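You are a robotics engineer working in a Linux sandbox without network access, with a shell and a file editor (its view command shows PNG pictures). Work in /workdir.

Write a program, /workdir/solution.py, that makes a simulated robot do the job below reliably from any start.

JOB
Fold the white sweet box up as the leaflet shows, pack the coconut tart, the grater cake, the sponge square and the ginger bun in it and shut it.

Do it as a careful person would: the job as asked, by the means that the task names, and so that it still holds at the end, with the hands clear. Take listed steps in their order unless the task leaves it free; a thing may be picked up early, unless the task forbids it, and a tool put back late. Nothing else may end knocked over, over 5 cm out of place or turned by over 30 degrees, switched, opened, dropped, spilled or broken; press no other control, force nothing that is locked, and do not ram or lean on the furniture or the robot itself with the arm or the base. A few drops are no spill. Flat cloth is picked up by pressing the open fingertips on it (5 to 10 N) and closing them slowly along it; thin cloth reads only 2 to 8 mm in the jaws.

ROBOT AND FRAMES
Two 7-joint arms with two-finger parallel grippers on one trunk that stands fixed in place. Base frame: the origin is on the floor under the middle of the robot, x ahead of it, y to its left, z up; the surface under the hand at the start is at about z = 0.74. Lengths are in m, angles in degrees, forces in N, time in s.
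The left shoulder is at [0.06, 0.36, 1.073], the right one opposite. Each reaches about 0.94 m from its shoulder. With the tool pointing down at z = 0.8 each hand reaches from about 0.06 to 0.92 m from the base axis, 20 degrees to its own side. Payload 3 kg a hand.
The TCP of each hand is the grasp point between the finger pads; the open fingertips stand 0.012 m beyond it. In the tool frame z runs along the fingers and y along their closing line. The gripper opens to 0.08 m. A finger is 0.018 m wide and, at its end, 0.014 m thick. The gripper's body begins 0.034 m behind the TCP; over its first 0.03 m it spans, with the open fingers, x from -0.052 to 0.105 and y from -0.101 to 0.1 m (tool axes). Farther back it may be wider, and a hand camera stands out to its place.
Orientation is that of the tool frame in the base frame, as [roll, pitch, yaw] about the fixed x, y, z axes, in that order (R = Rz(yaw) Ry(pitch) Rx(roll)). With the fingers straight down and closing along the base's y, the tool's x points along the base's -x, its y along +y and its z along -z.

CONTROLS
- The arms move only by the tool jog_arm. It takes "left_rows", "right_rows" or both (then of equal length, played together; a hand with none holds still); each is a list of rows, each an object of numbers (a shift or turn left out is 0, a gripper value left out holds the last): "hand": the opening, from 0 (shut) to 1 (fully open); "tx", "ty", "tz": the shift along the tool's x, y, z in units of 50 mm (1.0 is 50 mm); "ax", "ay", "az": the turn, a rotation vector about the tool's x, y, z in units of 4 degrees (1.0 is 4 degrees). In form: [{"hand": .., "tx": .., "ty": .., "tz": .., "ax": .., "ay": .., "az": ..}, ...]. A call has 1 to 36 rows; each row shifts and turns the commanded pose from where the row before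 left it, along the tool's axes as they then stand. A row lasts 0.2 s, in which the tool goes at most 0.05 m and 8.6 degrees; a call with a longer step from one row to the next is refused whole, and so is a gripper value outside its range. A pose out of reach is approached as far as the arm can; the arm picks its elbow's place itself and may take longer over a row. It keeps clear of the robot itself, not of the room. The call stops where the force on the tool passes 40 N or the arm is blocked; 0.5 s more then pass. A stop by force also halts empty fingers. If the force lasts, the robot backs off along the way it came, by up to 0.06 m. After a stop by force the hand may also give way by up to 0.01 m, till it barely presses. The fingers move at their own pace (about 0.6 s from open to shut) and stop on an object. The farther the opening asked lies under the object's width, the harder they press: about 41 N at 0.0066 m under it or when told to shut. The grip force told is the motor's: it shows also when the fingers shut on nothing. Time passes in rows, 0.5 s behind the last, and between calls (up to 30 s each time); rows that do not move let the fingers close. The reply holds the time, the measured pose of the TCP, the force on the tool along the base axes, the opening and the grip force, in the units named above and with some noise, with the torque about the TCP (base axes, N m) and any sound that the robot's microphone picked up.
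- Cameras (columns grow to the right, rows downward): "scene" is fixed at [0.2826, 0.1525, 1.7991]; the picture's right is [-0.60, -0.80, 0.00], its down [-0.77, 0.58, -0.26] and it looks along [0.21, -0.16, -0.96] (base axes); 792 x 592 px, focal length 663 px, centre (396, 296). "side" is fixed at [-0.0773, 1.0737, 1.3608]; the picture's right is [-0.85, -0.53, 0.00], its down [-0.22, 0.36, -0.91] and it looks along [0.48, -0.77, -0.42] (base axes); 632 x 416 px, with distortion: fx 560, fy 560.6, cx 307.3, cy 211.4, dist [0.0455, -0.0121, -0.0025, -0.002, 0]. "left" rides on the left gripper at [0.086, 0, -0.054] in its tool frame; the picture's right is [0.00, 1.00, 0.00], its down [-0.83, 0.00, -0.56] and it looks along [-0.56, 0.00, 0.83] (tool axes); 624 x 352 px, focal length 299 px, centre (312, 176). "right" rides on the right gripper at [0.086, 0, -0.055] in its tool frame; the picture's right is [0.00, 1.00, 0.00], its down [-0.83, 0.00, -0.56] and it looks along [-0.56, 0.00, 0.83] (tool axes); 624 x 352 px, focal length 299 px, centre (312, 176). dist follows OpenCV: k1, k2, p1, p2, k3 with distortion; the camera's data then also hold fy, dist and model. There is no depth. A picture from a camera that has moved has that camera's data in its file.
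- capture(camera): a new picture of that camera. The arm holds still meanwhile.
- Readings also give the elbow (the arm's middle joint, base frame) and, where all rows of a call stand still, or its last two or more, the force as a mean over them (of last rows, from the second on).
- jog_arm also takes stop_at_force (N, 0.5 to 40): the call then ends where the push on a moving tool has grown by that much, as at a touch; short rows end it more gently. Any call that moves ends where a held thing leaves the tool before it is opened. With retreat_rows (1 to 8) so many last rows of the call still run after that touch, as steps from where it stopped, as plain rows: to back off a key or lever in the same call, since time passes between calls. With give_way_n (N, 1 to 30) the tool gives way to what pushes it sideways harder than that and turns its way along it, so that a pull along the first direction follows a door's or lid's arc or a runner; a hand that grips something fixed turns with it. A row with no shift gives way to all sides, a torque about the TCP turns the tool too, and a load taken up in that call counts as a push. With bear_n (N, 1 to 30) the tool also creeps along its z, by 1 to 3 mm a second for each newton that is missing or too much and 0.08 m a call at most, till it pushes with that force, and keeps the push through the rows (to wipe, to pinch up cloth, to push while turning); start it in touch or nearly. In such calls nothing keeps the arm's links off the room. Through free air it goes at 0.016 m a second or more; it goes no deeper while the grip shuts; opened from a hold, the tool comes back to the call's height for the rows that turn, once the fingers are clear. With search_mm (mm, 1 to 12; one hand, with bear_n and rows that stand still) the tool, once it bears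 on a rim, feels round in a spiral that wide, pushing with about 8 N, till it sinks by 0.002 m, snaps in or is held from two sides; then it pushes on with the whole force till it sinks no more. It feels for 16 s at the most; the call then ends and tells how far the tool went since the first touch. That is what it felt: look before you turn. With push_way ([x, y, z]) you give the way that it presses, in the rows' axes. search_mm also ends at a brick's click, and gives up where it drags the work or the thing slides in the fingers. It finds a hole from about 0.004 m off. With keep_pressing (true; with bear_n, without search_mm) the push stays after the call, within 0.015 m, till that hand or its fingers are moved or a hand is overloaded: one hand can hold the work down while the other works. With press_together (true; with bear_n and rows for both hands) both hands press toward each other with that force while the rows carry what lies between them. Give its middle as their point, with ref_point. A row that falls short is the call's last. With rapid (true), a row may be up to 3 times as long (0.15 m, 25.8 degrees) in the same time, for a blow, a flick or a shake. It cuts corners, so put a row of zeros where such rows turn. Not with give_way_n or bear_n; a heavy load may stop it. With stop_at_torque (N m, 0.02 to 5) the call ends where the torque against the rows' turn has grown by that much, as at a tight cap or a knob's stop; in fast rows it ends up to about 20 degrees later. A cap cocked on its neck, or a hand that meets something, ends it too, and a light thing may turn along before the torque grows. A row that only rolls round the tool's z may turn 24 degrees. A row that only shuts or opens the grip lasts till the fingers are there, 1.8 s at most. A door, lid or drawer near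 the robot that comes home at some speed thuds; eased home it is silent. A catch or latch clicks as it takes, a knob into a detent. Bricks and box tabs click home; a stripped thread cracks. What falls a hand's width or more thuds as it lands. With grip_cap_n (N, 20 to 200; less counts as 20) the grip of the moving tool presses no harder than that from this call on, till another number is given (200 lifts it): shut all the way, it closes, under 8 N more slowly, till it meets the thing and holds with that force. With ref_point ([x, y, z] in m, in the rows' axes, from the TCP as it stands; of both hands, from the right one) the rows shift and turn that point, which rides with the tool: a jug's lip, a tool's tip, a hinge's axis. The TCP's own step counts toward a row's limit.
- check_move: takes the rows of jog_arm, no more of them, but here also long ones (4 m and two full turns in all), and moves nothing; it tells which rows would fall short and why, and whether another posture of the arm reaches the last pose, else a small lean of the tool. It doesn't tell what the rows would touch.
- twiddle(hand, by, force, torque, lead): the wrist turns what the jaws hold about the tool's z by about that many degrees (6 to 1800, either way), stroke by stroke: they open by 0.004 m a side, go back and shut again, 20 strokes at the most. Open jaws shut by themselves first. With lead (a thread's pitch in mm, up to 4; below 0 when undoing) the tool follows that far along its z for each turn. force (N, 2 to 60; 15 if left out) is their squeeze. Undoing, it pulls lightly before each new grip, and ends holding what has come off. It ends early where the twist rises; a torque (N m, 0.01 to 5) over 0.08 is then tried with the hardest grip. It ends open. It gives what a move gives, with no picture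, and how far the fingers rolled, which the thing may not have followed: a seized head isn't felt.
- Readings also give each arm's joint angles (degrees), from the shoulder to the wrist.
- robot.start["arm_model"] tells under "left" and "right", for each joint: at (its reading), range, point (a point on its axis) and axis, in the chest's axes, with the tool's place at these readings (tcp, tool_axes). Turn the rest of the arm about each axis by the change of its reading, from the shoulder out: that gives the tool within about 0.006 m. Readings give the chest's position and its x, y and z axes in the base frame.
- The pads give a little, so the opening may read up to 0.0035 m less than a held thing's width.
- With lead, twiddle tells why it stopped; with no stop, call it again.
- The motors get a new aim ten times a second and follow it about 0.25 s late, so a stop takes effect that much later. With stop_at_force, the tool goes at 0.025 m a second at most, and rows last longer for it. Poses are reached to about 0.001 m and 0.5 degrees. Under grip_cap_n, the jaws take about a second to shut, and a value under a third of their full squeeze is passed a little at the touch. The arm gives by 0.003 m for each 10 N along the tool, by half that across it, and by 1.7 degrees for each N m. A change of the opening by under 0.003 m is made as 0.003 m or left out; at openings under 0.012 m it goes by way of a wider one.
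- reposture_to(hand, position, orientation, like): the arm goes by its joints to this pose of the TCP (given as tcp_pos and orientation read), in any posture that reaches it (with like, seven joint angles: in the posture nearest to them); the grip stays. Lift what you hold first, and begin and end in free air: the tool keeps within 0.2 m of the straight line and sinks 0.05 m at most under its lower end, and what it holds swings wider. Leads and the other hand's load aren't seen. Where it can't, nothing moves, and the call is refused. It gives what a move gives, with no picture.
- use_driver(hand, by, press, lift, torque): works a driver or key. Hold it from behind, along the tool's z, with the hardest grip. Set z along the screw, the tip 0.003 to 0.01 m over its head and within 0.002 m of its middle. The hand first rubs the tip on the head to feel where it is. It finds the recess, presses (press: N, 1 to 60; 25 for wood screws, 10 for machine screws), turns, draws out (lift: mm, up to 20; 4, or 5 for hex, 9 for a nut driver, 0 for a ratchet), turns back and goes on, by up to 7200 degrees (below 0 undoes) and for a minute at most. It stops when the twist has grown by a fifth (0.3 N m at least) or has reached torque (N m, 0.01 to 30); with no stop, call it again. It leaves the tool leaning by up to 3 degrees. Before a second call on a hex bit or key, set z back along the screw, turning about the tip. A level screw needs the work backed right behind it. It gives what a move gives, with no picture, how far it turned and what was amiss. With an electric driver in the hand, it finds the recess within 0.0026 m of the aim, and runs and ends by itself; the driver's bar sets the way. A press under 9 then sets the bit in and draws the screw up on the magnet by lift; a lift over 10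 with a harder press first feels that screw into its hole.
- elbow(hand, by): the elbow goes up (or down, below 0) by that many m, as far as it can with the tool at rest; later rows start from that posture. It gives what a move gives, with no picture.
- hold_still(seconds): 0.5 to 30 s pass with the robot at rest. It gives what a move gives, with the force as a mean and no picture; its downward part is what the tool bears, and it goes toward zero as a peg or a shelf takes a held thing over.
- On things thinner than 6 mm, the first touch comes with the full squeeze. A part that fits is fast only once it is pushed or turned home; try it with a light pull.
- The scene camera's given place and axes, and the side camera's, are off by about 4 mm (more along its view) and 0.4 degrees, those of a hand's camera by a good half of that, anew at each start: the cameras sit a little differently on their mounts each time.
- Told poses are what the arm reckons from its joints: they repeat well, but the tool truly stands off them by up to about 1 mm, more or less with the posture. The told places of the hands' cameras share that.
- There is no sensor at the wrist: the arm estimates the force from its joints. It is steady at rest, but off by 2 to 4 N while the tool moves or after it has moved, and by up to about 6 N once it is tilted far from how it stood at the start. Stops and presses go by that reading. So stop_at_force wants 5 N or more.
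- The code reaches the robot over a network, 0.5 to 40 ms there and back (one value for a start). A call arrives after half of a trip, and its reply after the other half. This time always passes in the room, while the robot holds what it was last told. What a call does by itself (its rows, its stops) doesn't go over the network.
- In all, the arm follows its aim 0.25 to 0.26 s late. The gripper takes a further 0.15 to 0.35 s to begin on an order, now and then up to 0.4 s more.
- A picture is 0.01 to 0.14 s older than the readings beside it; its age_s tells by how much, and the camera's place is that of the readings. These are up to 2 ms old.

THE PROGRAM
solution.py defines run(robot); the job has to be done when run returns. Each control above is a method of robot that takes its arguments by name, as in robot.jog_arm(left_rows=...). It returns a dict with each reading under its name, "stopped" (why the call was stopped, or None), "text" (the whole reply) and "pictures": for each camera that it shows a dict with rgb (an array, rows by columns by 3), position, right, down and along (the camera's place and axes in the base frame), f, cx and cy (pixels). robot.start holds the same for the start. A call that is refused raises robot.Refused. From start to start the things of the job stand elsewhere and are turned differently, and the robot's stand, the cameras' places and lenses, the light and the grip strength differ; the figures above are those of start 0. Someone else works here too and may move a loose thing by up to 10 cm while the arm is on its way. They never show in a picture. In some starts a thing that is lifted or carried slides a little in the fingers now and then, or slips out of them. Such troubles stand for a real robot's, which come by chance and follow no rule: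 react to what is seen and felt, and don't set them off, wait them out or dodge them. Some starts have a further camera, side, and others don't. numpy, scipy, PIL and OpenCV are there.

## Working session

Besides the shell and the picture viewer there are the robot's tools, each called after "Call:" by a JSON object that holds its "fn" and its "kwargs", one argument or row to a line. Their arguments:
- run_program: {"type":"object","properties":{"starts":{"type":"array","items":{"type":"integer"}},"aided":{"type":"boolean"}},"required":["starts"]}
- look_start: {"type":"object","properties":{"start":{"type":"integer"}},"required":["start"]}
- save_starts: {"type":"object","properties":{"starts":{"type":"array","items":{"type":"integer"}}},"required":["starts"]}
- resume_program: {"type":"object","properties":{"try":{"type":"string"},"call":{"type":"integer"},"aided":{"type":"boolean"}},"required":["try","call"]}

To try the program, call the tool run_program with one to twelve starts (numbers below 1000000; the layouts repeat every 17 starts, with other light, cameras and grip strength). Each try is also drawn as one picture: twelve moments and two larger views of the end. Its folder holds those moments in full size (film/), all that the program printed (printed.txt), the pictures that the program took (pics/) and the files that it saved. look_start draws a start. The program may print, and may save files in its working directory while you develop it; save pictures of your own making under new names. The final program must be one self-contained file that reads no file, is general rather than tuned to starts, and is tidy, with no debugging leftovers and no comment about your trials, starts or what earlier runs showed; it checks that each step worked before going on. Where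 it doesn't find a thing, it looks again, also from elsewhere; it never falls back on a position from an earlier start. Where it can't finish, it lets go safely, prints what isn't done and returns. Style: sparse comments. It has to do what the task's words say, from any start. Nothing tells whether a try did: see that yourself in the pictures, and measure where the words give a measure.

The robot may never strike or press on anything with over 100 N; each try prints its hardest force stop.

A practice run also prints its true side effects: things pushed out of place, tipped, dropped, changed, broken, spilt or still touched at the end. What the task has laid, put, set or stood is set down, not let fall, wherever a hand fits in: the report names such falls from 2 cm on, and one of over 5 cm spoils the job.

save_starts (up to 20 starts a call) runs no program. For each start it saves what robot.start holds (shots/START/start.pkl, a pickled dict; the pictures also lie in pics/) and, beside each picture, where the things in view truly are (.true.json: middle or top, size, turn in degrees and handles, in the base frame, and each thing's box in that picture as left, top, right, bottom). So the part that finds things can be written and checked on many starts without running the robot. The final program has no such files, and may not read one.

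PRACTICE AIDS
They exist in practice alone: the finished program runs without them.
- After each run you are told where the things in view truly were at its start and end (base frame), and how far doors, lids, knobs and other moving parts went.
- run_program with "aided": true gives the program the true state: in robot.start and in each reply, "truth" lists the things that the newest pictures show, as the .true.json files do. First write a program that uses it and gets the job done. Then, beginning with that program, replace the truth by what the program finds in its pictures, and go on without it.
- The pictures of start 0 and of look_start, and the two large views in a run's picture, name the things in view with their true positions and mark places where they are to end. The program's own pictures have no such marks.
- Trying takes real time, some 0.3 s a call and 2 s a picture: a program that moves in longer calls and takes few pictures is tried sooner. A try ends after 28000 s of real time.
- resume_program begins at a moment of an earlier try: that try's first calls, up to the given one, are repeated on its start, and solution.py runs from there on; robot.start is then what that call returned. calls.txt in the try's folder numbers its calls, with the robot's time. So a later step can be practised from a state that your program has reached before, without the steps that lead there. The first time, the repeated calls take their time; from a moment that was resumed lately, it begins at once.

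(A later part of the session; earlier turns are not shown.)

```bash
cd /workdir && cat src/c_sight.py
```

```text
# ---------------------------------------------------------------- seeing

# log(red / green) and log(green / blue), less those of the table in the same picture
HUES = {'table': (0, 0), 'card': (-0.59, -0.08), 'wood': (-0.36, 0.24), 'coconut tart': (-0.16, 0.33),
        'grater cake': (0.11, -0.37), 'sponge square': (-0.34, 0.73), 'ginger bun': (-0.21, 0.17)}
CAMERAS = ('scene', 'left', 'right')
LENS = V(86, 0, -54)
SLOPE = 26.8
HALO = 0.8


def grid(*axes):
    return np.stack(np.meshgrid(*axes, indexing='ij'), -1).reshape(-1, len(axes)).astype(float)


def prism(outline, low, high):
    return np.array([(*p, z) for p in outline for z in (low, high)], float)


def disc(r):
    return [(r * cosd(a), r * sind(a)) for a in range(0, 360, 15)]


def oblong(a, b):
    return grid((-a / 2, a / 2), (-b / 2, b / 2))


# name: (the part of it that has its colour, openings to try on it, its place in the box)
SWEETS = {'coconut tart': (prism(disc(20.5), 19, 19), (54, 45.5, 42), (34, 36)),
          'grater cake': (prism(oblong(43, 43), 17, 20), (50, 44.2, 40.7), (-34, 36)),
          'sponge square': (prism(oblong(45.5, 45.5), 0, 19), (51, 45.4, 42), (34, -32)),
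          'ginger bun': (np.vstack([prism(disc(25.5), 0, 12), prism(disc(21), 20, 20)]), (54, 46.5, 43), (-34, -32))}


class View:
    """A picture whose pixels are sorted by hue; fix is the camera's shift and turn off its told place."""

    def __init__(self, camera, picture, fix):
        self.camera, self.fix = camera, fix
        self.eye = 1000 * V(*picture['position'])
        self.axes = np.array([picture[k] for k in ('right', 'down', 'along')], float).T
        self.f, self.centre = picture['f'], V(picture['cx'], picture['cy']) - 0.5
        rgb = cv2.GaussianBlur(np.float32(picture['rgb']), (0, 0), 0.8) + 3
        hue = np.log(rgb[..., :2] / rgb[..., 1:])
        red = (hue[..., 0] > 0.48) & (np.abs(hue[..., 1] - 0.12) < 0.15)
        cast = np.median(hue[red], 0) if red.mean() > 0.02 else V(0.63, 0.12)
        self.kind = np.argmin([((hue - np.float32(cast + h)) ** 2).sum(-1) for h in HUES.values()], 0)
        self.tint = np.float32(rgb[..., 0] - rgb[..., 1] * np.exp(cast[0] + HUES['card'][0]))
        self.clear = rgb[..., 0] > 30

    def project(self, P, fix=None):
        """Pixels and depths of points."""
        fix = self.fix if fix is None else fix
        d = (P - self.eye) @ self.axes - fix[..., :3]
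        d = d - np.cross(np.radians(fix[..., 3:]), d)
        depth = np.maximum(d[..., 2], 10)
        return np.clip(self.centre + self.f * d[..., :2] / depth[..., None], -9e3, 9e3), depth

    def cover(self, solids):
        """The pixels that some convex solids cover."""
        mask = np.zeros(self.kind.shape, np.uint8)
        for P in solids:
            pixels, depth = self.project(P)
            if depth.min() <= 10:
                pixels, depth = self.project((P + (P[:, None] - P) * np.linspace(0, 1, 12)[:, None, None, None]).reshape(-1, 3))
            if depth.max() > 10:
                cv2.fillConvexPoly(mask, cv2.convexHull(np.int32(16 * pixels[depth > 10])), 1, shift=4)
        return mask > 0

    def hide(self, centres, radii):
        """Blank out what some balls cover."""
        rows, columns = self.kind.shape
        pixels = grid(np.arange(1.5, rows, 4), np.arange(1.5, columns, 4))[:, ::-1]
        rays = np.c_[pixels - self.centre, np.full(len(pixels), self.f)] @ self.axes.T
        rays /= np.linalg.norm(rays, axis=1, keepdims=True)
        d = centres - self.eye
        hit = (rays @ d.T > np.sqrt(np.maximum((d * d).sum(1) - radii ** 2, 0))).any(1)
        self.clear &= cv2.resize(np.uint8(hit).reshape(len(np.arange(1.5, rows, 4)), -1), (columns, rows)) == 0

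    def votes(self, *kinds):
        """1 where one of these kinds shows, -1 where another does, 0 where nothing can be seen."""
        return np.float32(np.where(np.isin(self.kind, [list(HUES).index(k) for k in kinds]), 1, -1) * self.clear)

    def areas(self, scale):
        """Each pixel's area: above 0 for card over the table, below 0 for bare table away from the card's cut edges."""
        card, table = self.votes('card') > 0, cv2.erode(np.uint8(self.votes('table') > 0), np.ones((5, 5)))
        over = np.zeros_like(table)
        if table.any():
            cv2.fillConvexPoly(over, cv2.convexHull(cv2.findNonZero(table)), 1)
        bare = table * (cv2.distanceTransform(np.uint8(~card), cv2.DIST_L2, 3) > 3 * scale)
        return (np.float32(over * card) - bare) / scale ** 2

    @staticmethod
    def read(image, pixels, smooth=False):
        flat = np.float32(pixels).reshape(-1, pixels.shape[-2], 2)
        values = cv2.remap(np.float32(image), flat, None, cv2.INTER_LINEAR if smooth else cv2.INTER_NEAREST)
        return values.reshape(pixels.shape[:-1])

    def outline(self, points, solids):
        """Which rim points lie on the silhouette, with their pixels, outward normals and pixels to the mm."""
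        pixels, depth = self.project(points)
        p, ahead, mate, middle = pixels.transpose(1, 0, 2)
        scale = self.f / depth[:, 0]
        run = np.linalg.norm(ahead - p, axis=1)
        normal = (ahead - p)[:, ::-1] * (1, -1) / (run[:, None] + 1e-9)
        normal *= np.sign(((p - middle) * normal).sum(1))[:, None]
        probe = p[:, None] + normal[:, None] * V(-3, 2, 3.5, 5)[:, None]
        keep = ((((p - mate) * normal).sum(1) >= 0) & (run > 0.5 * scale) & (depth[:, 0] > 40)
                & self.read(self.clear, probe).all(1) & ~self.read(self.cover(solids), probe[:, 1:]).any(1))
        return np.flatnonzero(keep), p[keep], normal[keep], scale[keep]

    def belied(self, p, normal, scale):
        """Where the table shows inside a supposed edge, or card outside it."""
        kinds = self.read(self.kind, p[:, None] + normal[:, None] * (np.outer(scale, (-4, 3)) + (-1, 2))[..., None])
        return (kinds == [list(HUES).index(k) for k in ('table', 'card')]).any(1)

    def edges(self, p, normal, reach):
        """How far along each normal the card gives way to a coloured ground; nan where it doesn't."""
        steps = np.arange(-26, 26.1, 0.5)
        line = p[:, None] + normal[:, None] * steps[:, None]
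        tint = self.read(self.tint, line, True)
        rise, inner, at_ = tint[:, 6:] - tint[:, :-6], tint[:, :-6], steps[3:-3]
        clear = self.read(self.clear, line)
        good = (np.abs(at_) <= reach[:, None] + 1) & (inner < rise) & (clear[:, 6:] * clear[:, :-6] > 0)
        k = np.argmax(rise * good * (1 - 0.3 * np.abs(at_) / reach[:, None]), 1).clip(4, len(at_) - 5)
        near = k[:, None] + np.arange(-4, 5)
        top = np.take_along_axis(rise, near, 1)
        weight = np.maximum(top - 0.7 * top.max(1, keepdims=True), 0) + 1e-9
        found = (top[:, 4] > 12) & good[np.arange(len(k)), k]
        return np.where(found, (at_[near] * weight).sum(1) / weight.sum(1) - HALO, np.nan)


class Eyes(Arms):
    """Keeps track of the box, of its crease angles and of what stands round it."""

    def __init__(self, robot):
        super().__init__(robot)
        self.angles = dict.fromkeys(CREASES, 0.0)
        self.doubt = dict.fromkeys(CREASES, 0.3)
        self.fix = {camera: np.zeros(6) for camera in CAMERAS}
        self.top, self.sweets, self.laden = None, {}, None

    def view(self, camera):
        view = View(camera, self.call('capture', camera=camera)['pictures'][camera], self.fix[camera])
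        for hand in HANDS:
            if hand != camera:
                view.hide(balls(hand, self.joints(hand))[:-8], BALL_R[:-8] + 8)
            p, R = self.measured(hand)
            finger = np.vstack([grid((-11, 11), (-2, 16), [14]), grid((-15, 15), (-2, 32), [-30])])
            parts = [(finger + (0, self.width(hand) / 2, 0)) * (1, s, 1) for s in (1, -1)]
            parts += [prism(disc(34), -2, 24)] * (hand == self.laden)
            view.clear &= ~view.cover([p + P @ R.T for P in parts])
        return view

    def views(self, *cameras):
        return self.blind([self.view(camera) for camera in cameras])

    def blind(self, views):
        """Blank out the leaflet, which looks like the card."""
        if 'leaflet' in self.things:
            centre, axes, half = self.things['leaflet']
            for view in views:
                view.clear &= ~view.cover([centre + (grid(*[(-1, 1)] * 3) * (half + (0, 12, 6))) @ axes.T])
        return views

    def solids(self, angles):
        return [self.origin + P @ self.axes.T for P in corners(angles).values()]

    def search(self, views, kinds, inside, outside, *ranges):
        """Where, within ranges of x, y and yaw, a pattern of points fits the pictures best, and how well."""
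        points = np.vstack([inside, outside])
        weight = np.r_[np.full(len(inside), 0.5 / len(inside)), np.full(len(outside), -0.5 / len(outside))]
        votes = [view.votes(*kinds) for view in views]
        axes = [np.arange(low, high + 1, step) for (low, high), step in zip(ranges, (15, 15, 7))]
        for steps in ((4, 4, 2), (1, 1, 0.5), None):
            places = grid(axes[0], axes[1], [self.table])[:, None]
            scores = np.array([sum(view.read(vote, view.project(places + points @ Rz(yaw).T)[0]) @ weight
                                   for view, vote in zip(views, votes)) for yaw in axes[2]])
            i, j = np.unravel_index(np.argmax(scores), scores.shape)
            best = V(*places[j, 0, :2], axes[2][i])
            axes = steps and [b + step * np.arange(-3, 4) for b, step in zip(best, steps)]
        return best, scores[i, j]

    def search_box(self, views, *ranges):
        parts = corners(self.angles).values()
        inside = np.vstack([P.mean(0) + (P[:len(P) // 2] - P.mean(0)) * k for P in parts for k in (0.35, 0.75)])
        plan = np.zeros((400, 400), np.uint8)
        for P in parts:
            cv2.fillConvexPoly(plan, cv2.convexHull(np.int32(P[:, :2] / 2 + 200)), 1)
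        ring = cv2.findContours(cv2.dilate(plan, np.ones((13, 13))), cv2.RETR_EXTERNAL, cv2.CHAIN_APPROX_NONE)[0][0]
        ring = 2.0 * (ring[::10, 0] - 200)
        self.spot = self.search(views, ['card'], inside, np.c_[ring, np.zeros(len(ring))], *ranges)[0]

    def scan(self, views, name):
        """Set a crease to the angle at which the box covers most card and least table."""
        middle = self.origin + self.axes @ corners(self.angles)[name].mean(0)
        votes = [view.areas(view.f / np.linalg.norm(middle - view.eye)) for view in views]
        usual = self.angles[name]
        self.angles[name] = max([usual, *range(0, 113, 7)], key=lambda a: -8 * abs(a - usual) + sum(
            vote[view.cover(solids)].sum() for solids in [self.solids({**self.angles, name: a})]
            for view, vote in zip(views, votes)))

    def rim(self, states):
        """The rim points in the base frame for each row of x, y, yaw and crease angles."""
        angles = dict(zip(CREASES, states[:, 3:].T))
        T = hinge(np.zeros(3), Rz(states[:, 2]))
        T[:, :2, 3], T[:, 2, 3] = states[:, :2], self.table
        return np.stack([T @ folded(name, angles) for name in PANELS], 1)[..., :3, :]

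    def fit(self, views, loose=(), calibrate=False):
        """Fit the box's silhouette to the edges in the pictures; gives the share of it that was found."""
        n = 3 + len(CREASES)
        state = np.r_[self.spot, list(self.angles.values()), np.ravel(list(self.fix.values()))]
        prior = np.r_[state[:n], np.zeros(18) if calibrate else state[n:]]
        mount = np.outer((4, 2.5, 2.5), (1, 1, 1.5, 0.1, 0.1, 0.1)).ravel()
        sigma = np.r_[20, 20, 10, [15 if c in loose else self.doubt[c] for c in CREASES], mount / (1 if calibrate else 6)]
        for reach in (10, 7, 5, 3, 2, 2):
            states = state + np.vstack([0 * state, 0.01 * np.eye(len(state))])
            self.adjust(state[n:])
            T = self.rim(states[:, :n])
            points = np.einsum('nij,nkj->nki', T[0, RIM_PANEL], RIM)
            solids = [P @ M[:, :3].T + M[:, 3] for P, M in zip(SLABS.values(), T[0])]
            A, b, hits, faults = [np.diag(1 / sigma)], [(prior - state) / sigma], 0, 0
            for view in views:
                index, p, normal, scale = view.outline(points, solids)
                if not len(index):
                    continue
                miss = view.edges(p, normal, np.clip(reach * scale, 2, 22)) / scale
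                noise = np.hypot(0.7, 0.5 / scale)
                hit = np.abs(miss) < 2.5 * noise
                hits, faults = hits + hit.sum(), faults + (view.belied(p, normal, scale) & ~hit).sum()
                k = n + 6 * CAMERAS.index(view.camera)
                moves = view.project(np.einsum('snij,nj->sni', T[:, RIM_PANEL[index]], RIM[index, 0]),
                                     states[:, None, k:k + 6])[0]
                J = ((moves[1:] - moves[0]) * normal).sum(-1).T / 0.01 / scale[:, None]
                weight = np.nan_to_num(1 / (2 * noise) / np.hypot(1, miss / np.maximum(0.4 * reach, noise)))
                A.append(J * weight[:, None])
                b.append(np.nan_to_num(miss) * weight)
            A = np.vstack(A)
            spread = np.linalg.inv(A.T @ A)
            state = state + spread @ A.T @ np.concatenate(b)
        self.spot, self.angles = state[:3], dict(zip(CREASES, np.maximum(state[3:n], LEAST)))
        self.spread = dict(zip(('x', 'y', 'yaw', *CREASES), np.sqrt(np.diag(spread))))
        self.adjust((state if calibrate else prior)[n:])
        return hits / (hits + faults + 5)

    def adjust(self, fixes):
        for camera, fix in zip(CAMERAS, fixes.reshape(3, 6)):
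            self.fix[camera][:] = fix

    def look(self, *cameras, loose=(), views=None):
        """Measure the box, and anew the loose creases; gives how far it is from where it was thought to be."""
        views = views or self.views(*cameras)
        spot, angles = self.spot.copy(), dict(self.angles)
        for attempt in range(3):
            if attempt:
                self.spot, self.angles = spot.copy(), dict(angles)
            if attempt == 2:
                self.search_box(views, *[(x - d, x + d) for x, d in zip(spot, (135, 135, 49))])
            for name in loose if attempt else ():
                self.scan(views, name)
            share = self.fit(views, loose)
            if not attempt and share > 0.7:
                for name in loose:
                    self.scan(views, name)
                share = self.fit(views, loose) if loose else share
            if share > 0.7:
                self.doubt = {c: min(8 if c in loose else d, 1 + self.spread[c]) for c, d in self.doubt.items()}
                self.note_box()
                return np.linalg.norm((self.spot - spot) * (1, 1, 2))
        self.spot, self.angles = spot, angles
        raise Trouble('the box does not look as it should')

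    def expect(self, name, angle, doubt=3.0):
        self.angles[name], self.doubt[name] = angle, doubt
        self.note_box()

    def note_box(self):
        parts = corners(self.angles)
        for name, names in (('lid', LID), ('tray', set(PANELS) - set(LID))):
            P = np.vstack([parts[k] for k in names])
            low, high = P.min(0), P.max(0) + (0, 0, 15)
            self.things[name] = self.origin + self.axes @ (low + high) / 2, self.axes, (high - low) / 2

    def find_leaflet(self, views):
        up = V(sind(SLOPE), 0, cosd(SLOPE))
        inside = grid([0], np.linspace(-195, 195, 14), [0])[:, None] + np.outer((12, 35, 90, 150), up)
        ends = grid([0], (-226, 226), [0])[:, None] + np.outer(np.linspace(0, 150, 10), up)
        outside = np.vstack([grid([-12], np.linspace(-200, 200, 30), [0]), ends.reshape(-1, 3)])
        (x, y, yaw), score = self.search(views, ['card'], inside.reshape(-1, 3), outside,
                                         (self.top[0] + 250, 1050), (-250, 600), (-35, 35))
        if score > 0.4:
            axes = Rz(yaw) @ Ry(SLOPE)
            self.things['leaflet'] = V(x, y, self.table) + axes @ (20, 0, 150), axes, V(20, 210, 150)
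        return score > 0.4

    def find_board(self, views):
        inside = np.vstack([grid((-38, 38), np.linspace(-150, 150, 14), [12]), grid((-20, 0, 20), (-154, 154), [12])])
        outside = np.vstack([grid((-60, 60), np.linspace(-150, 150, 14), [3]), grid((-30, 0, 30), (-175, 175), [3])])
        (x, y, yaw), score = self.search(views, ['wood'], inside, outside, (self.top[0] + 40, 900), (-500, 250), (0, 180))
        if score > 0.4:
            self.things['board'] = V(x, y, self.table + 6), Rz(yaw), V(47.5, 162.5, 6)
        return score > 0.4

    def find_top(self, views):
        """Note the table's near edge and its two ends."""
        def floor(P):
            return np.any([view.read(view.votes('wood'), view.project(P)[0]) > 0 for view in views], 0)

        def votes(x, y):
            P = grid(x, y, [self.table]).reshape(len(x), len(y), 3)
            seen = np.any([view.read(view.votes('table'), view.project(P)[0]) > 0 for view in views], 0)
            return np.where(floor(P), -1, seen)

        x, y = np.arange(150, 650, 4), np.arange(0, 1100, 10)
        edge = x[np.argmin(np.cumsum(votes(x, y[:50] - 100).sum(1)))] + 2.0
        ends = [s * y[np.argmax(np.cumsum(votes(edge + np.arange(30, 300, 15), s * y).sum(0)))] for s in (-1, 1)]
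        self.top = edge, *ends

    def in_box(self, point):
        u, v, _ = np.abs(self.axes.T @ (V(*point[:2], self.table) - self.origin))
        return u < 66 and v < 66

    def ground(self, x, y):
        """The height of what a sweet stands on there."""
        on_board = 'board' in self.things and block_gap(V(x, y, self.table + 6), [self.things['board']]) < 0
        return self.table + (3 if self.in_box((x, y)) else 12 if on_board else 0)

    def find_sweet(self, views, name, around=None):
        """Look for a sweet all over the table, or round a point; notes where it stands and how it is turned."""
        ranges = [(c - 30, c + 30) for c in around[:2]] if around is not None else [(self.top[0], 950), (-600, 600)]
        inside = prism(disc(13)[::3] + disc(6)[::6], 26, 26)[::2]
        spot, score = self.search(views, [name], inside, prism(disc(40)[::2], 26, 26)[::2], *ranges, (0, 0))
        votes = [view.votes(name) for view in views]

        def covered(spot):
            solid = V(*spot[:2], self.ground(*spot[:2])) + SWEETS[name][0] @ Rz(spot[2]).T
            return sum(vote[view.cover([solid])].sum() for view, vote in zip(views, votes))

        if score < 0.55:
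            return False
        for step in (4, 2, 1, 0.5):
            spot = max((V(*spot[:2], spot[2] + a) for a in np.arange(-4, 5) * 2.5 * step), key=covered)
            for _ in range(4):
                spot = max((spot + step * V(*d, 0) for d in ((0, 0), (1, 0), (-1, 0), (0, 1), (0, -1))), key=covered)
        self.sweets[name] = V(*spot[:2], self.ground(*spot[:2])), spot[2]
        self.things[name] = self.sweets[name][0] + (0, 0, 10), np.eye(3), V(24, 24, 10)
        return True
```

```bash
cd /workdir && sed -n 1,480p src/d_steps.py
```

```text
# ---------------------------------------------------------------- poses on the box
# A "ways" function gives the variants of one hand's job: for each key, the poses that it has to pass.

def gaze(point, yaw, distance, lean=0.0):
    """The pose from which the hand's camera looks at a point, facing yaw."""
    return at(point, LENS + distance * V(-0.56, 0, 0.83), tool(yaw, lean))


def foot(u, v, z, R, width=0):
    """The pose with the lowest corner of the fingertips at height z and their middle over (u, v)."""
    drop = 9 * abs(R[2, 0]) + (width / 2 + 14) * abs(R[2, 1])
    return at((u, v, z + drop), (0, 0, 12), R)


def raised(pose, z=84):
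    return V(*pose[0][:2], z), pose[1]


def from_above(*poses, height=70):
    return [moved(poses[0], dz=height), *poses]


def hold_ways(places, yaws, leans, width=70, z=3):
    """Ways to press the card down with the fingertips."""
    return {(u, v, yaw, lean, roll): from_above(foot(u, v, z, tool(yaw, lean, roll), width))
            for u, v in places for yaw in yaws for lean, roll in leans}


class Crease:
    """A crease on the table at (u, v), whose panel lies toward yaw when flat; roll turns the hand round."""

    def __init__(self, u, v, yaw, length, roll=0):
        self.point, self.axes, self.length, self.roll = V(u, v, 1.5), Rz(yaw), length, roll

    def pose(self, out, up, lean, across=0.0, depth=12.0):
        """The jaws close across the crease; (out, up) is where the point (across, depth) of the tool goes."""
        lean = Ry(lean)
        p = V(out, 0, up) - lean @ V(across, 0, -depth)
        return self.point + self.axes @ p, self.axes @ lean @ tool(-90, 0, self.roll)

    def pad(self, a, squeeze):
        """The outer pad of the open jaws pressing on the panel's edge."""
        return self.pose(self.length * cosd(a) + 1.5 * sind(a) - squeeze, self.length * sind(a) - 2.5, 3, 30)

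    def bite(self, a, lean, depth):
        """The panel's edge between the jaws, which need not lie along it."""
        slant = abs(90 - lean - a)
        r = self.length - (depth + 3 * sind(slant)) / cosd(slant) / 2
        return self.pose(r * cosd(a), r * sind(a), lean, 0, 12 - depth / 2)

    def pinch(self, a, depth=11):
        return moved(self.bite(a, 90 - a, depth), dz=2)

    def lay(self, a, lean, push, width, r):
        """The outer fingertip on the back of a panel that is bent far over."""
        return self.pose(r * cosd(a) + 1.5 * sind(a), r * sind(a) - 1.5 * cosd(a) - push, lean, width / 2)


ROLLS = (0, 180)


def side(s, roll, v=0):
    return Crease(81.5 * s, v, 90 - 90 * s, 48.5, roll)


def front_end(roll):
    return Crease(0, -135.5, -90, 52.5, roll)


def front_wall(roll, v, z, across=0.0):
    return Crease(0, 0, -90, 0, roll).pose(-v, z - 1.5, 0, across)


def flap(roll):
    return Crease(0, 298, 90, 40, roll)


def wing(s, roll):
    return Crease(77 * s, 235, 90 - 90 * s, 41, roll)


def stroke_ways():
    return {r: from_above(c.pad(0, -6), c.pad(0, 7), c.pad(50, 2)) for r in ROLLS for c in [side(1, r, 25)]}


def flip_ways(s):
    return {(r, top): from_above(c.bite(22, 22, 11), c.pinch(70), c.pinch(top))
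            for top in (122, 110) for r in ROLLS for c in [side(s, r)]}


def tilted(crease, a):
    """The far side is held upright and lifted, so that the base turns up about the near side's crease."""
    return moved(crease.pinch(90), 163 * (cosd(a) - 1), 0, 163 * sind(a))


def tilt_ways(a=70):
    return {r: from_above(c.pinch(a), c.pinch(90), tilted(c, 46)) for r in ROLLS for c in [side(1, r, 22)]}


def overfold_path(s, yaw, start):
    """The shut fingers push a side far over."""
    way = [(V(s * (95.5 + 39 * cosd(a) + 1.5 * sind(a)), 10, 13.5 + 39 * sind(a) - 1.5 * cosd(a)), tool(yaw))
           for a in span(start, 157, 10)]
    return from_above(moved(way[0], 32 * s, 0, -6), *way)


def overfold_ways(s, start=65):
    return {yaw: overfold_path(s, yaw, start) for yaw in (90, -90)}


EAR_TOP = {1: 158, -1: 108}


def ear_pose(s, e, roll, a, upright=84, lift=0):
    """The jaws, from above, on the ear at side s and end e."""
    name = f'{SIDES[s]} {ENDS[e]} ear'
    grasp = astride(s * (109 + e + lift), e * (129.5 + 4 * e), 90 - 90 * s, roll)
    return riding(name, {SIDES[s] + ' side': upright, name: a}, grasp)


def ear_ways(s, e, a=-5, upright=84):
    return {r: [ear_pose(s, e, r, a, upright, 60)] + [ear_pose(s, e, r, b, upright) for b in (a, 75, EAR_TOP[e])]
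            for r in (90, -90)}


def end_pose(roll, front, top):
    """The jaws on the end of the front wall's strip."""
    return moved(riding('inner', {'front': front, 'top': top}, astride(0, -177, -90, roll + 90)), dz=1)


def front_ways():
    return {r: from_above(c.pad(0, -5), c.pad(0, 7), c.bite(25, 22, 11), end_pose(r, 0, 68), end_pose(r, 78, 32))
            for r in ROLLS for c in [front_end(r)]}


# front wall's angle, bend of the strip beyond it, and how far along that strip the finger is
ROLL_OVER = [(38, 32, 45), (50, 60, 45), (62, 80, 45), (74, 95, 44), (82, 108, 30), (86, 130, 30), (88, 155, 29)]


def roll_pose(roll, front, bend, along):
    """The inner finger pushes the strip over the top, then hooks it down."""
    top = min(bend - 14, 90)
    _, v, z = spot_on('inner', {'front': front, 'top': top, 'inner': bend - top}, 0, -135.5 - along, 0)
    return front_wall(roll, v - 14 * (front + bend < 180), z, -26)


def roll_ways(front=38, bend=32):
    return {r: from_above(moved(roll_pose(r, front, bend, 45), dv=-16), roll_pose(r, *ROLL_OVER[3]),
                          front_wall(r, -83.5, 14), height=45) for r in ROLLS}


def click_ways():
    return {r: from_above(front_wall(r, -83.5, 47)) for r in ROLLS}


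def tipped(pose, a, lift=0.0):
    """The pose when the tray is tipped about its front edge."""
    return moved(about(pose, (0, -88, 0), Rx(a)), dz=lift)


def tray_ways(tip=30):
    """Ways to hold the tray by its front wall."""
    return {(r, lean): from_above(g, tipped(g, tip, tip), g) for lean in (0, 20) for r in ROLLS
            for g in [about(front_wall(r, -83.5, 27.5), (0, -83.5, 40), Ry(-lean))]}


UPRIGHT = V(86, 4, -14)


def flap_pose(roll, back, lid, bend, tip=0, out=0):
    """The jaws on the flap."""
    return tipped(riding('flap', {'back': back, 'lid': lid, 'flap': bend}, astride(0, 323 + out, 90, roll + 90)), tip, tip)


def flap_ways(back=0, lid=0, bend=0):
    tip = max(0, 30 - back - lid)
    return {r: [flap_pose(r, back, lid, bend, tip, 50), flap_pose(r, back, lid, bend, tip), flap_pose(r, *UPRIGHT),
                c.pinch(70, 15), c.pinch(122, 15), c.pose(-30, 5, 0)] for r in ROLLS for c in [flap(r)]}


def wing_ways(s):
    return {r: [c.pose(35, 130, 0), c.pinch(70, 15), c.pinch(122, 15)] for r in ROLLS for c in [wing(s, r)]}


def behind(total, tip=0):
    """The shut fingers on the outside of the lid, which stands at the angle `total` to the base."""
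    R = tool(90, np.interp(total + tip, (35, 55, 90, 130, 180), (55, 45, 30, 22, 8)))
    lid = np.interp(total, (0, 40, 90, 140, 180), (0, 8, 20, 50, 90))
    r = np.interp(total, (0, 90, 140, 180), (130, 148, 140, 135))
    p, P = tipped(riding('lid', {'back': total - lid, 'lid': lid}, (V(0, 135.5 + r, 0), np.eye(3))), tip, tip)
    return at(p - 9 * abs(P[:, 2] @ R[:, 0]) * P[:, 2], (0, 0, 12), R)


def raise_ways(start, tip, top):
    return {0: [moved(behind(start, tip), dv=75, dz=30), behind(start, tip), behind(start + 25, tip), behind(70), behind(top)]}


def rim_ways():
    return {0: from_above(at((0, -88, 51), (0, 0, 12), tool(-90, 35, 180)))}


def cheek(s, back, lid, u, lean):
    """A corner of the shut fingertips on a wing, at the distance u from the middle."""
    R = tool(90 - 102 * s, lean, 180)
    corner = np.sign(R.T @ V(-s, -0.01, 0)) * V(9, 14, 0) + V(0, 0, 12)
    return at(spot_on('lid', {'back': back, 'lid': lid}, s * u, 263.5, 23.5), corner, R)


LID_PATH = [(62, 28), (75, 36), (82, 46), (86, 58), (88, 72)]


def cheek_ways(s, back=43, lid=17):
    return {lean: from_above(cheek(s, back, lid, 115, lean), cheek(s, back, lid, 77, lean), cheek(s, 80, 40, 77, lean),
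                             cheek(s, 88, 72, 77, lean), height=40) for lean in (22, 15)}


def lid_press(lid, yaw):
    return at(spot_on('lid', {'back': 90, 'lid': lid}, 0, 270.5, 0), (0, 0, 12), tool(yaw))


def press_ways(lid=67):
    return {yaw: from_above(lid_press(lid, yaw), lid_press(90, yaw), height=55) for yaw in (0, 180, 90, -90)}


# stage: (the hand that holds, its ways, the ways of each job of the other hand)
PAIRS = {'stroke': ('right', hold_ways([(-45, -45)], (225, 250, 200), [(25, 180), (35, 180)]), stroke_ways()),
         'tilt': ('right', hold_ways([(-104, -45)], (225, 200), [(25, 180)], 0), tilt_ways()),
         'back': ('right', hold_ways([(0, -174)], [-90], [(10, 0), (5, 180)]),
                  *[ways for s in SIDES for ways in (overfold_ways(s), ear_ways(s, 1))]),
         'front': ('left', hold_ways([(0, 126)], [90], [(18, 180), (25, 0)]),
                   ear_ways(1, -1), ear_ways(-1, -1), front_ways(), roll_ways()),
         'lid': ('right', tray_ways(), flap_ways(), wing_ways(1), wing_ways(-1), raise_ways(-22, 30, 100)),
         'bend': ('right', rim_ways(), raise_ways(20, 0, 135)),
         'shut': ('right', cheek_ways(-1), cheek_ways(1))}
SINGLES = {'far flip': flip_ways(1), 'near flip': flip_ways(-1)}


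# ---------------------------------------------------------------- handling the card

class Hands(Eyes):
    """Moves that several steps share."""

    holder = None

    def peek(self, hands, point, yaws, distance=330, leans=(0, 20, -12)):
        """Bring a hand's camera to bear on a point of the work frame."""
        ways = {(yaw, lean): [gaze(point, yaw, distance, lean)] for yaw in yaws for lean in leans}
        return self.start(self.choose(ways, hands))

    def arrive(self, plan, loose=()):
        """Go to the plan's first pose and look again from there."""
        hand = self.start(plan, busy=self.holder is not None)
        if self.look(hand, self.holder or 'scene', loose=loose) > 20:
            raise Trouble('the box has been moved')
        return hand

    def begin(self, ways, loose=()):
        """Choose a way for a job of the free hand, or of either, and go there; gives the hand and the way's key."""
        plan = self.choose(ways, [OTHER[self.holder]], True) if self.holder else self.choose(ways)
        return self.arrive(plan, loose), plan.key

    def pair(self, stage):
        return self.choose_pair(*PAIRS[stage], together=stage == 'shut')

    def hold_down(self, stage, width=70, depth=8):
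        plan = self.pair(stage)[0]
        hand = self.arrive(plan)
        self.grip(hand, width)
        self.go(hand, moved(plan.poses[-1], dz=6))
        self.holder = hand
        self.go(hand, moved(plan.poses[-1], dz=-depth), step=3)
        self.st('hold', hand)  #D
        if self.lag(hand)[2] < depth / 3:
            raise Trouble('the fingers do not bear on the card')

    def seize(self, hand, pose, thickness=2, opening=32, back=35):
        """Come in along the fingers and shut them on the card."""
        self.go(hand, (pose[0] - back * pose[1][:, 2], pose[1]), width=opening)
        self.wait(0.5)
        self.go(hand, pose, step=15)
        self.grip(hand, 0)
        self.st('seize', hand)  #D
        self.feel(hand, thickness)

    def feel(self, hand, thickness=2):
        if not thickness - 1.2 < self.width(hand) < thickness + 2.5:
            raise Trouble('the card is not in the jaws')

    def let_go(self, hand, height=70):
        """Free the hand from the card and lift it."""
        if 1 < self.width(hand) < 20:
            self.grip(hand, self.width(hand) + 20)
        p, R = self.pose(hand)
        p = p - 22 * R[:, 2]
        self.go(hand, (p, R), step=6)
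        self.go(hand, (p + V(0, 0, height - 20), R))
        self.holder = None if hand == self.holder else self.holder

    def withdraw(self):
        """Let go of everything and put both arms aside."""
        hands = sorted(HANDS, key=lambda hand: hand == self.holder)
        for hand in hands:
            if self.pose(hand)[0][2] < 230:
                self.let_go(hand)
        self.holder = None
        self.park_both()

    def check(self, name, low, high, *cameras, loose=()):
        """Look at a crease that has been worked; it has to rest between two angles."""
        self.look(*cameras, loose=(name, *loose))
        if not low < self.angles[name] < high:
            raise Trouble(f'the {name} rests at {self.angles[name]:.0f} degrees')

    def stroke(self, hand, crease, top):
        """Press a pad against a flat panel's edge and take it up; True if the edge stayed on the pad."""
        self.grip(hand, 60)
        self.go(hand, moved(crease.pad(0, -5), dz=5))
        self.go(hand, crease.pad(0, -5), crease.pad(0, 7), step=3)
        self.st('squeeze', hand)  #D
        self.go(hand, *[crease.pad(a, np.interp(a, (25, 45), (7, 5))) for a in span(0, top, 4)], step=5)
        self.wait(1.5)
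        self.st('stroke', hand)  #D
        held = self.last[hand + '_grip_force'] > 1.5
        self.go(hand, crease.pad(top, 1), crease.pad(top * 0.7, -1), crease.pad(top * 0.4, -7), step=6)
        self.shift(hand, dz=50)
        return held

    def flip(self, hand, crease, a):
        """Shut the jaws on a slightly raised panel and lift, so that it turns up between them."""
        lean = min(22, a) if a < 45 else max(90 - a, -20)
        depth = min(11, (crease.length * sind(a) - 1.5 - 14 * sind(lean)) / cosd(lean))
        self.grip(hand, 34)
        self.go(hand, moved(crease.bite(a, lean, depth), dz=8))
        self.go(hand, crease.bite(a, lean, depth), step=3)
        self.grip(hand, 0)
        self.st('shut', hand)  #D
        self.go(hand, *[moved(crease.bite(b, lean, depth), dz=1) for b in span(a - 1, 90 - lean, 10)], step=6)
        self.wait(0.5)
        self.st('flip', hand)  #D
        self.feel(hand)
        return 90 - lean, depth

    def swing(self, hand, crease, a, b, depth=11):
        self.go(hand, *[crease.pinch(c, depth) for c in span(a - 0.1, b, 5)], step=8, turn=5)

    def bend(self, hand, crease, a, top, depth=11):
        """Bend a held panel over, let the crease take a set and ease the panel back; gives its likely angle."""
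        self.swing(hand, crease, a, top, depth)
        self.wait(4)
        self.st('bent', hand)  #D
        self.feel(hand)
        self.swing(hand, crease, top, 0.6 * top, depth)
        self.let_go(hand)
        return 0.59 * top - 3

    # ------------------------------------------------------------ finding room on the table

    def clearance(self, spot, overhang=15):
        """How far the box would be there from other things, and from hanging too far over the table's edge."""
        P = np.vstack([(C + np.roll(C, 1, 0) * t) / (1 + t) for C in corners(self.angles).values() for t in (0, 0.5, 2)])
        P = V(*spot[:2], self.table) + P @ Rz(spot[2]).T
        others = self.blocks(but=('tray', 'lid', *self.packed))
        x, low, high = self.top
        return min(block_gap(P, others).min(), overhang + min(P[:, 0].min() - x, P[:, 1].min() - low, high - P[:, 1].max()))

    def room(self, spot, stages):
        """The least room that the arms would have for some stages with the box there; failing ones go to the front."""
        here, self.spot = self.spot, V(*spot)
        try:
            least = np.inf
            for stage in list(stages):
                least = min(least, (self.pair(stage)[0] if stage in PAIRS else self.choose(SINGLES[stage])).room)
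            return least
        except Trouble:
            stages.insert(0, stages.pop(stages.index(stage)))
            return 0
        finally:
            self.spot = here

    def slide_path(self, spot):
        """Spots on a way to another that keeps off other things, or None."""
        least = min(self.clearance(self.spot), 12) - 3
        for via in ((self.spot + spot) / 2, V(*spot[:2], self.spot[2]), V(*self.spot[:2], spot[2]),
                    V(self.spot[0], spot[1], self.spot[2]), V(spot[0], *self.spot[1:])):
            way = [a + (b - a) * t for a, b in ((self.spot, via), (via, spot)) for t in (0.25, 0.5, 0.75, 1)]
            if min(map(self.clearance, way)) > least:
                return way
        return None

    def along(self, pose, spot):
        """Where a pose ends up when it goes with the box to another spot."""
        return self.local((V(*spot[:2], self.table) + Rz(spot[2]) @ pose[0], Rz(spot[2]) @ pose[1]))

    def make_room(self, best, *stages):
        """Move the box, if need be, to where the arms can do the first of the stages, and if possible all."""
        def fine(spot, stages, margin):
            return self.clearance(spot) > margin - 8 and self.room(spot, stages) > margin

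        if fine(self.spot, [stages[0]], 10):
            return
        spots = V(*best) + grid(np.arange(-160, 101, 32), np.arange(-105, 211, 35), np.arange(-36, 37, 12))
        spots = spots[np.argsort([np.linalg.norm((s - best) * (1, 1, 3)) + 0.2 * np.linalg.norm((s - self.spot) * (1, 1, 3))
                                  for s in spots])]
        spots = [spot for spot in spots if self.clearance(spot) > 12][:90]
        for wanted, margin, count in ((list(stages), 15, 20), ([stages[0]], 15, 45), ([stages[0]], 3, 90)):
            for spot in spots[:count]:
                if fine(spot, wanted, margin) and self.carry(spot):
                    return
        if self.room(self.spot, [stages[0]]) <= 0:
            raise Trouble('there is no room to go on')

    def carry(self, spot):
        """Slide the box to a spot by its far side, or by its front wall once that is made; False if there is no way."""
        way = self.slide_path(spot)
        walled, a = self.angles['front'] > 80, self.angles['far side']
        if walled:
            handles = {key: (poses[1], tipped(poses[1], 3, 3)) for key, poses in tray_ways().items()}
        else:
            handles = {r: (side(1, r, 40).pinch(a, 14), moved(side(1, r, 40).pinch(a, 14), dz=1.5)) for r in ROLLS}
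        try:
            plan = way and self.choose({key: from_above(g) + [self.along(up, s) for s in way[1::2]]
                                        for key, (g, up) in handles.items()})
        except Trouble:
            return False
        if not plan:
            return False
        log(self.n, 'carry', self.spot, spot)  #D
        hand, (g, up) = self.arrive(plan), handles[plan.key]
        self.seize(hand, g, 9 if walled else 2)
        self.go(hand, up, *[self.along(up, s) for s in way], self.along(g, spot), step=14, turn=3)
        self.spot = V(*spot)
        self.note_box()
        self.let_go(hand)
        self.look(hand, 'scene')
        return True

    def nudge(self):
        """Push the flat blank by an edge to where its far side can be folded."""
        stages, least = ['far flip', 'stroke'], min(self.clearance(self.spot, 200), 12) - 3
        for reach in (30, 55, 80, 110, 150):
            for yaw, edge in ((0, (130, 65)), (-90, (0, -191)), (180, (-130, 65)), (90, (0, 338))):
                d = Rz(yaw)[:, 0]
                spot = self.spot - reach * self.axes @ d
                if self.clearance(spot, 130) < least or self.room(spot, stages) < 15:
                    continue
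                push = {(lean, r): [foot(*(edge + d[:2] * (9 + k)), z, tool(yaw, lean, r), 76)
                                    for k, z in ((10, 70), (10, 5), (10, 0), (-reach, 0))]
                        for lean in (0, -12) for r in ROLLS}
                try:
                    plan = self.choose(push)
                except Trouble:
                    continue
                log(self.n, 'nudge', yaw, reach)  #D
                hand = self.arrive(plan)
                self.grip(hand, 76)
                self.go(hand, plan.poses[1])
                self.go(hand, plan.poses[2], step=3)
                self.go(hand, plan.poses[3], step=6)
                self.st('nudged', hand)  #D
                self.spot = self.spot - reach * self.axes @ d
                self.go(hand, moved(self.pose(hand), *(5 * d[:2]), 5), moved(self.pose(hand), dz=70))
                return self.look(hand, 'scene')
        raise Trouble('there is no room to lift the side')


# ---------------------------------------------------------------- the job

# where both arms reach best: for the tray's walls, for the lid, and for shutting
TRAY_SPOT, LID_SPOT, SHUT_SPOT = (560, 200, 4), (575, 195, 2), (560, 120, 20)
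TRIES = 4


class Job(Hands):
    def __init__(self, robot):
        super().__init__(robot)
        self.done, self.packed, self.worked = set(), set(), ()

    def once(self, step, *args):
```

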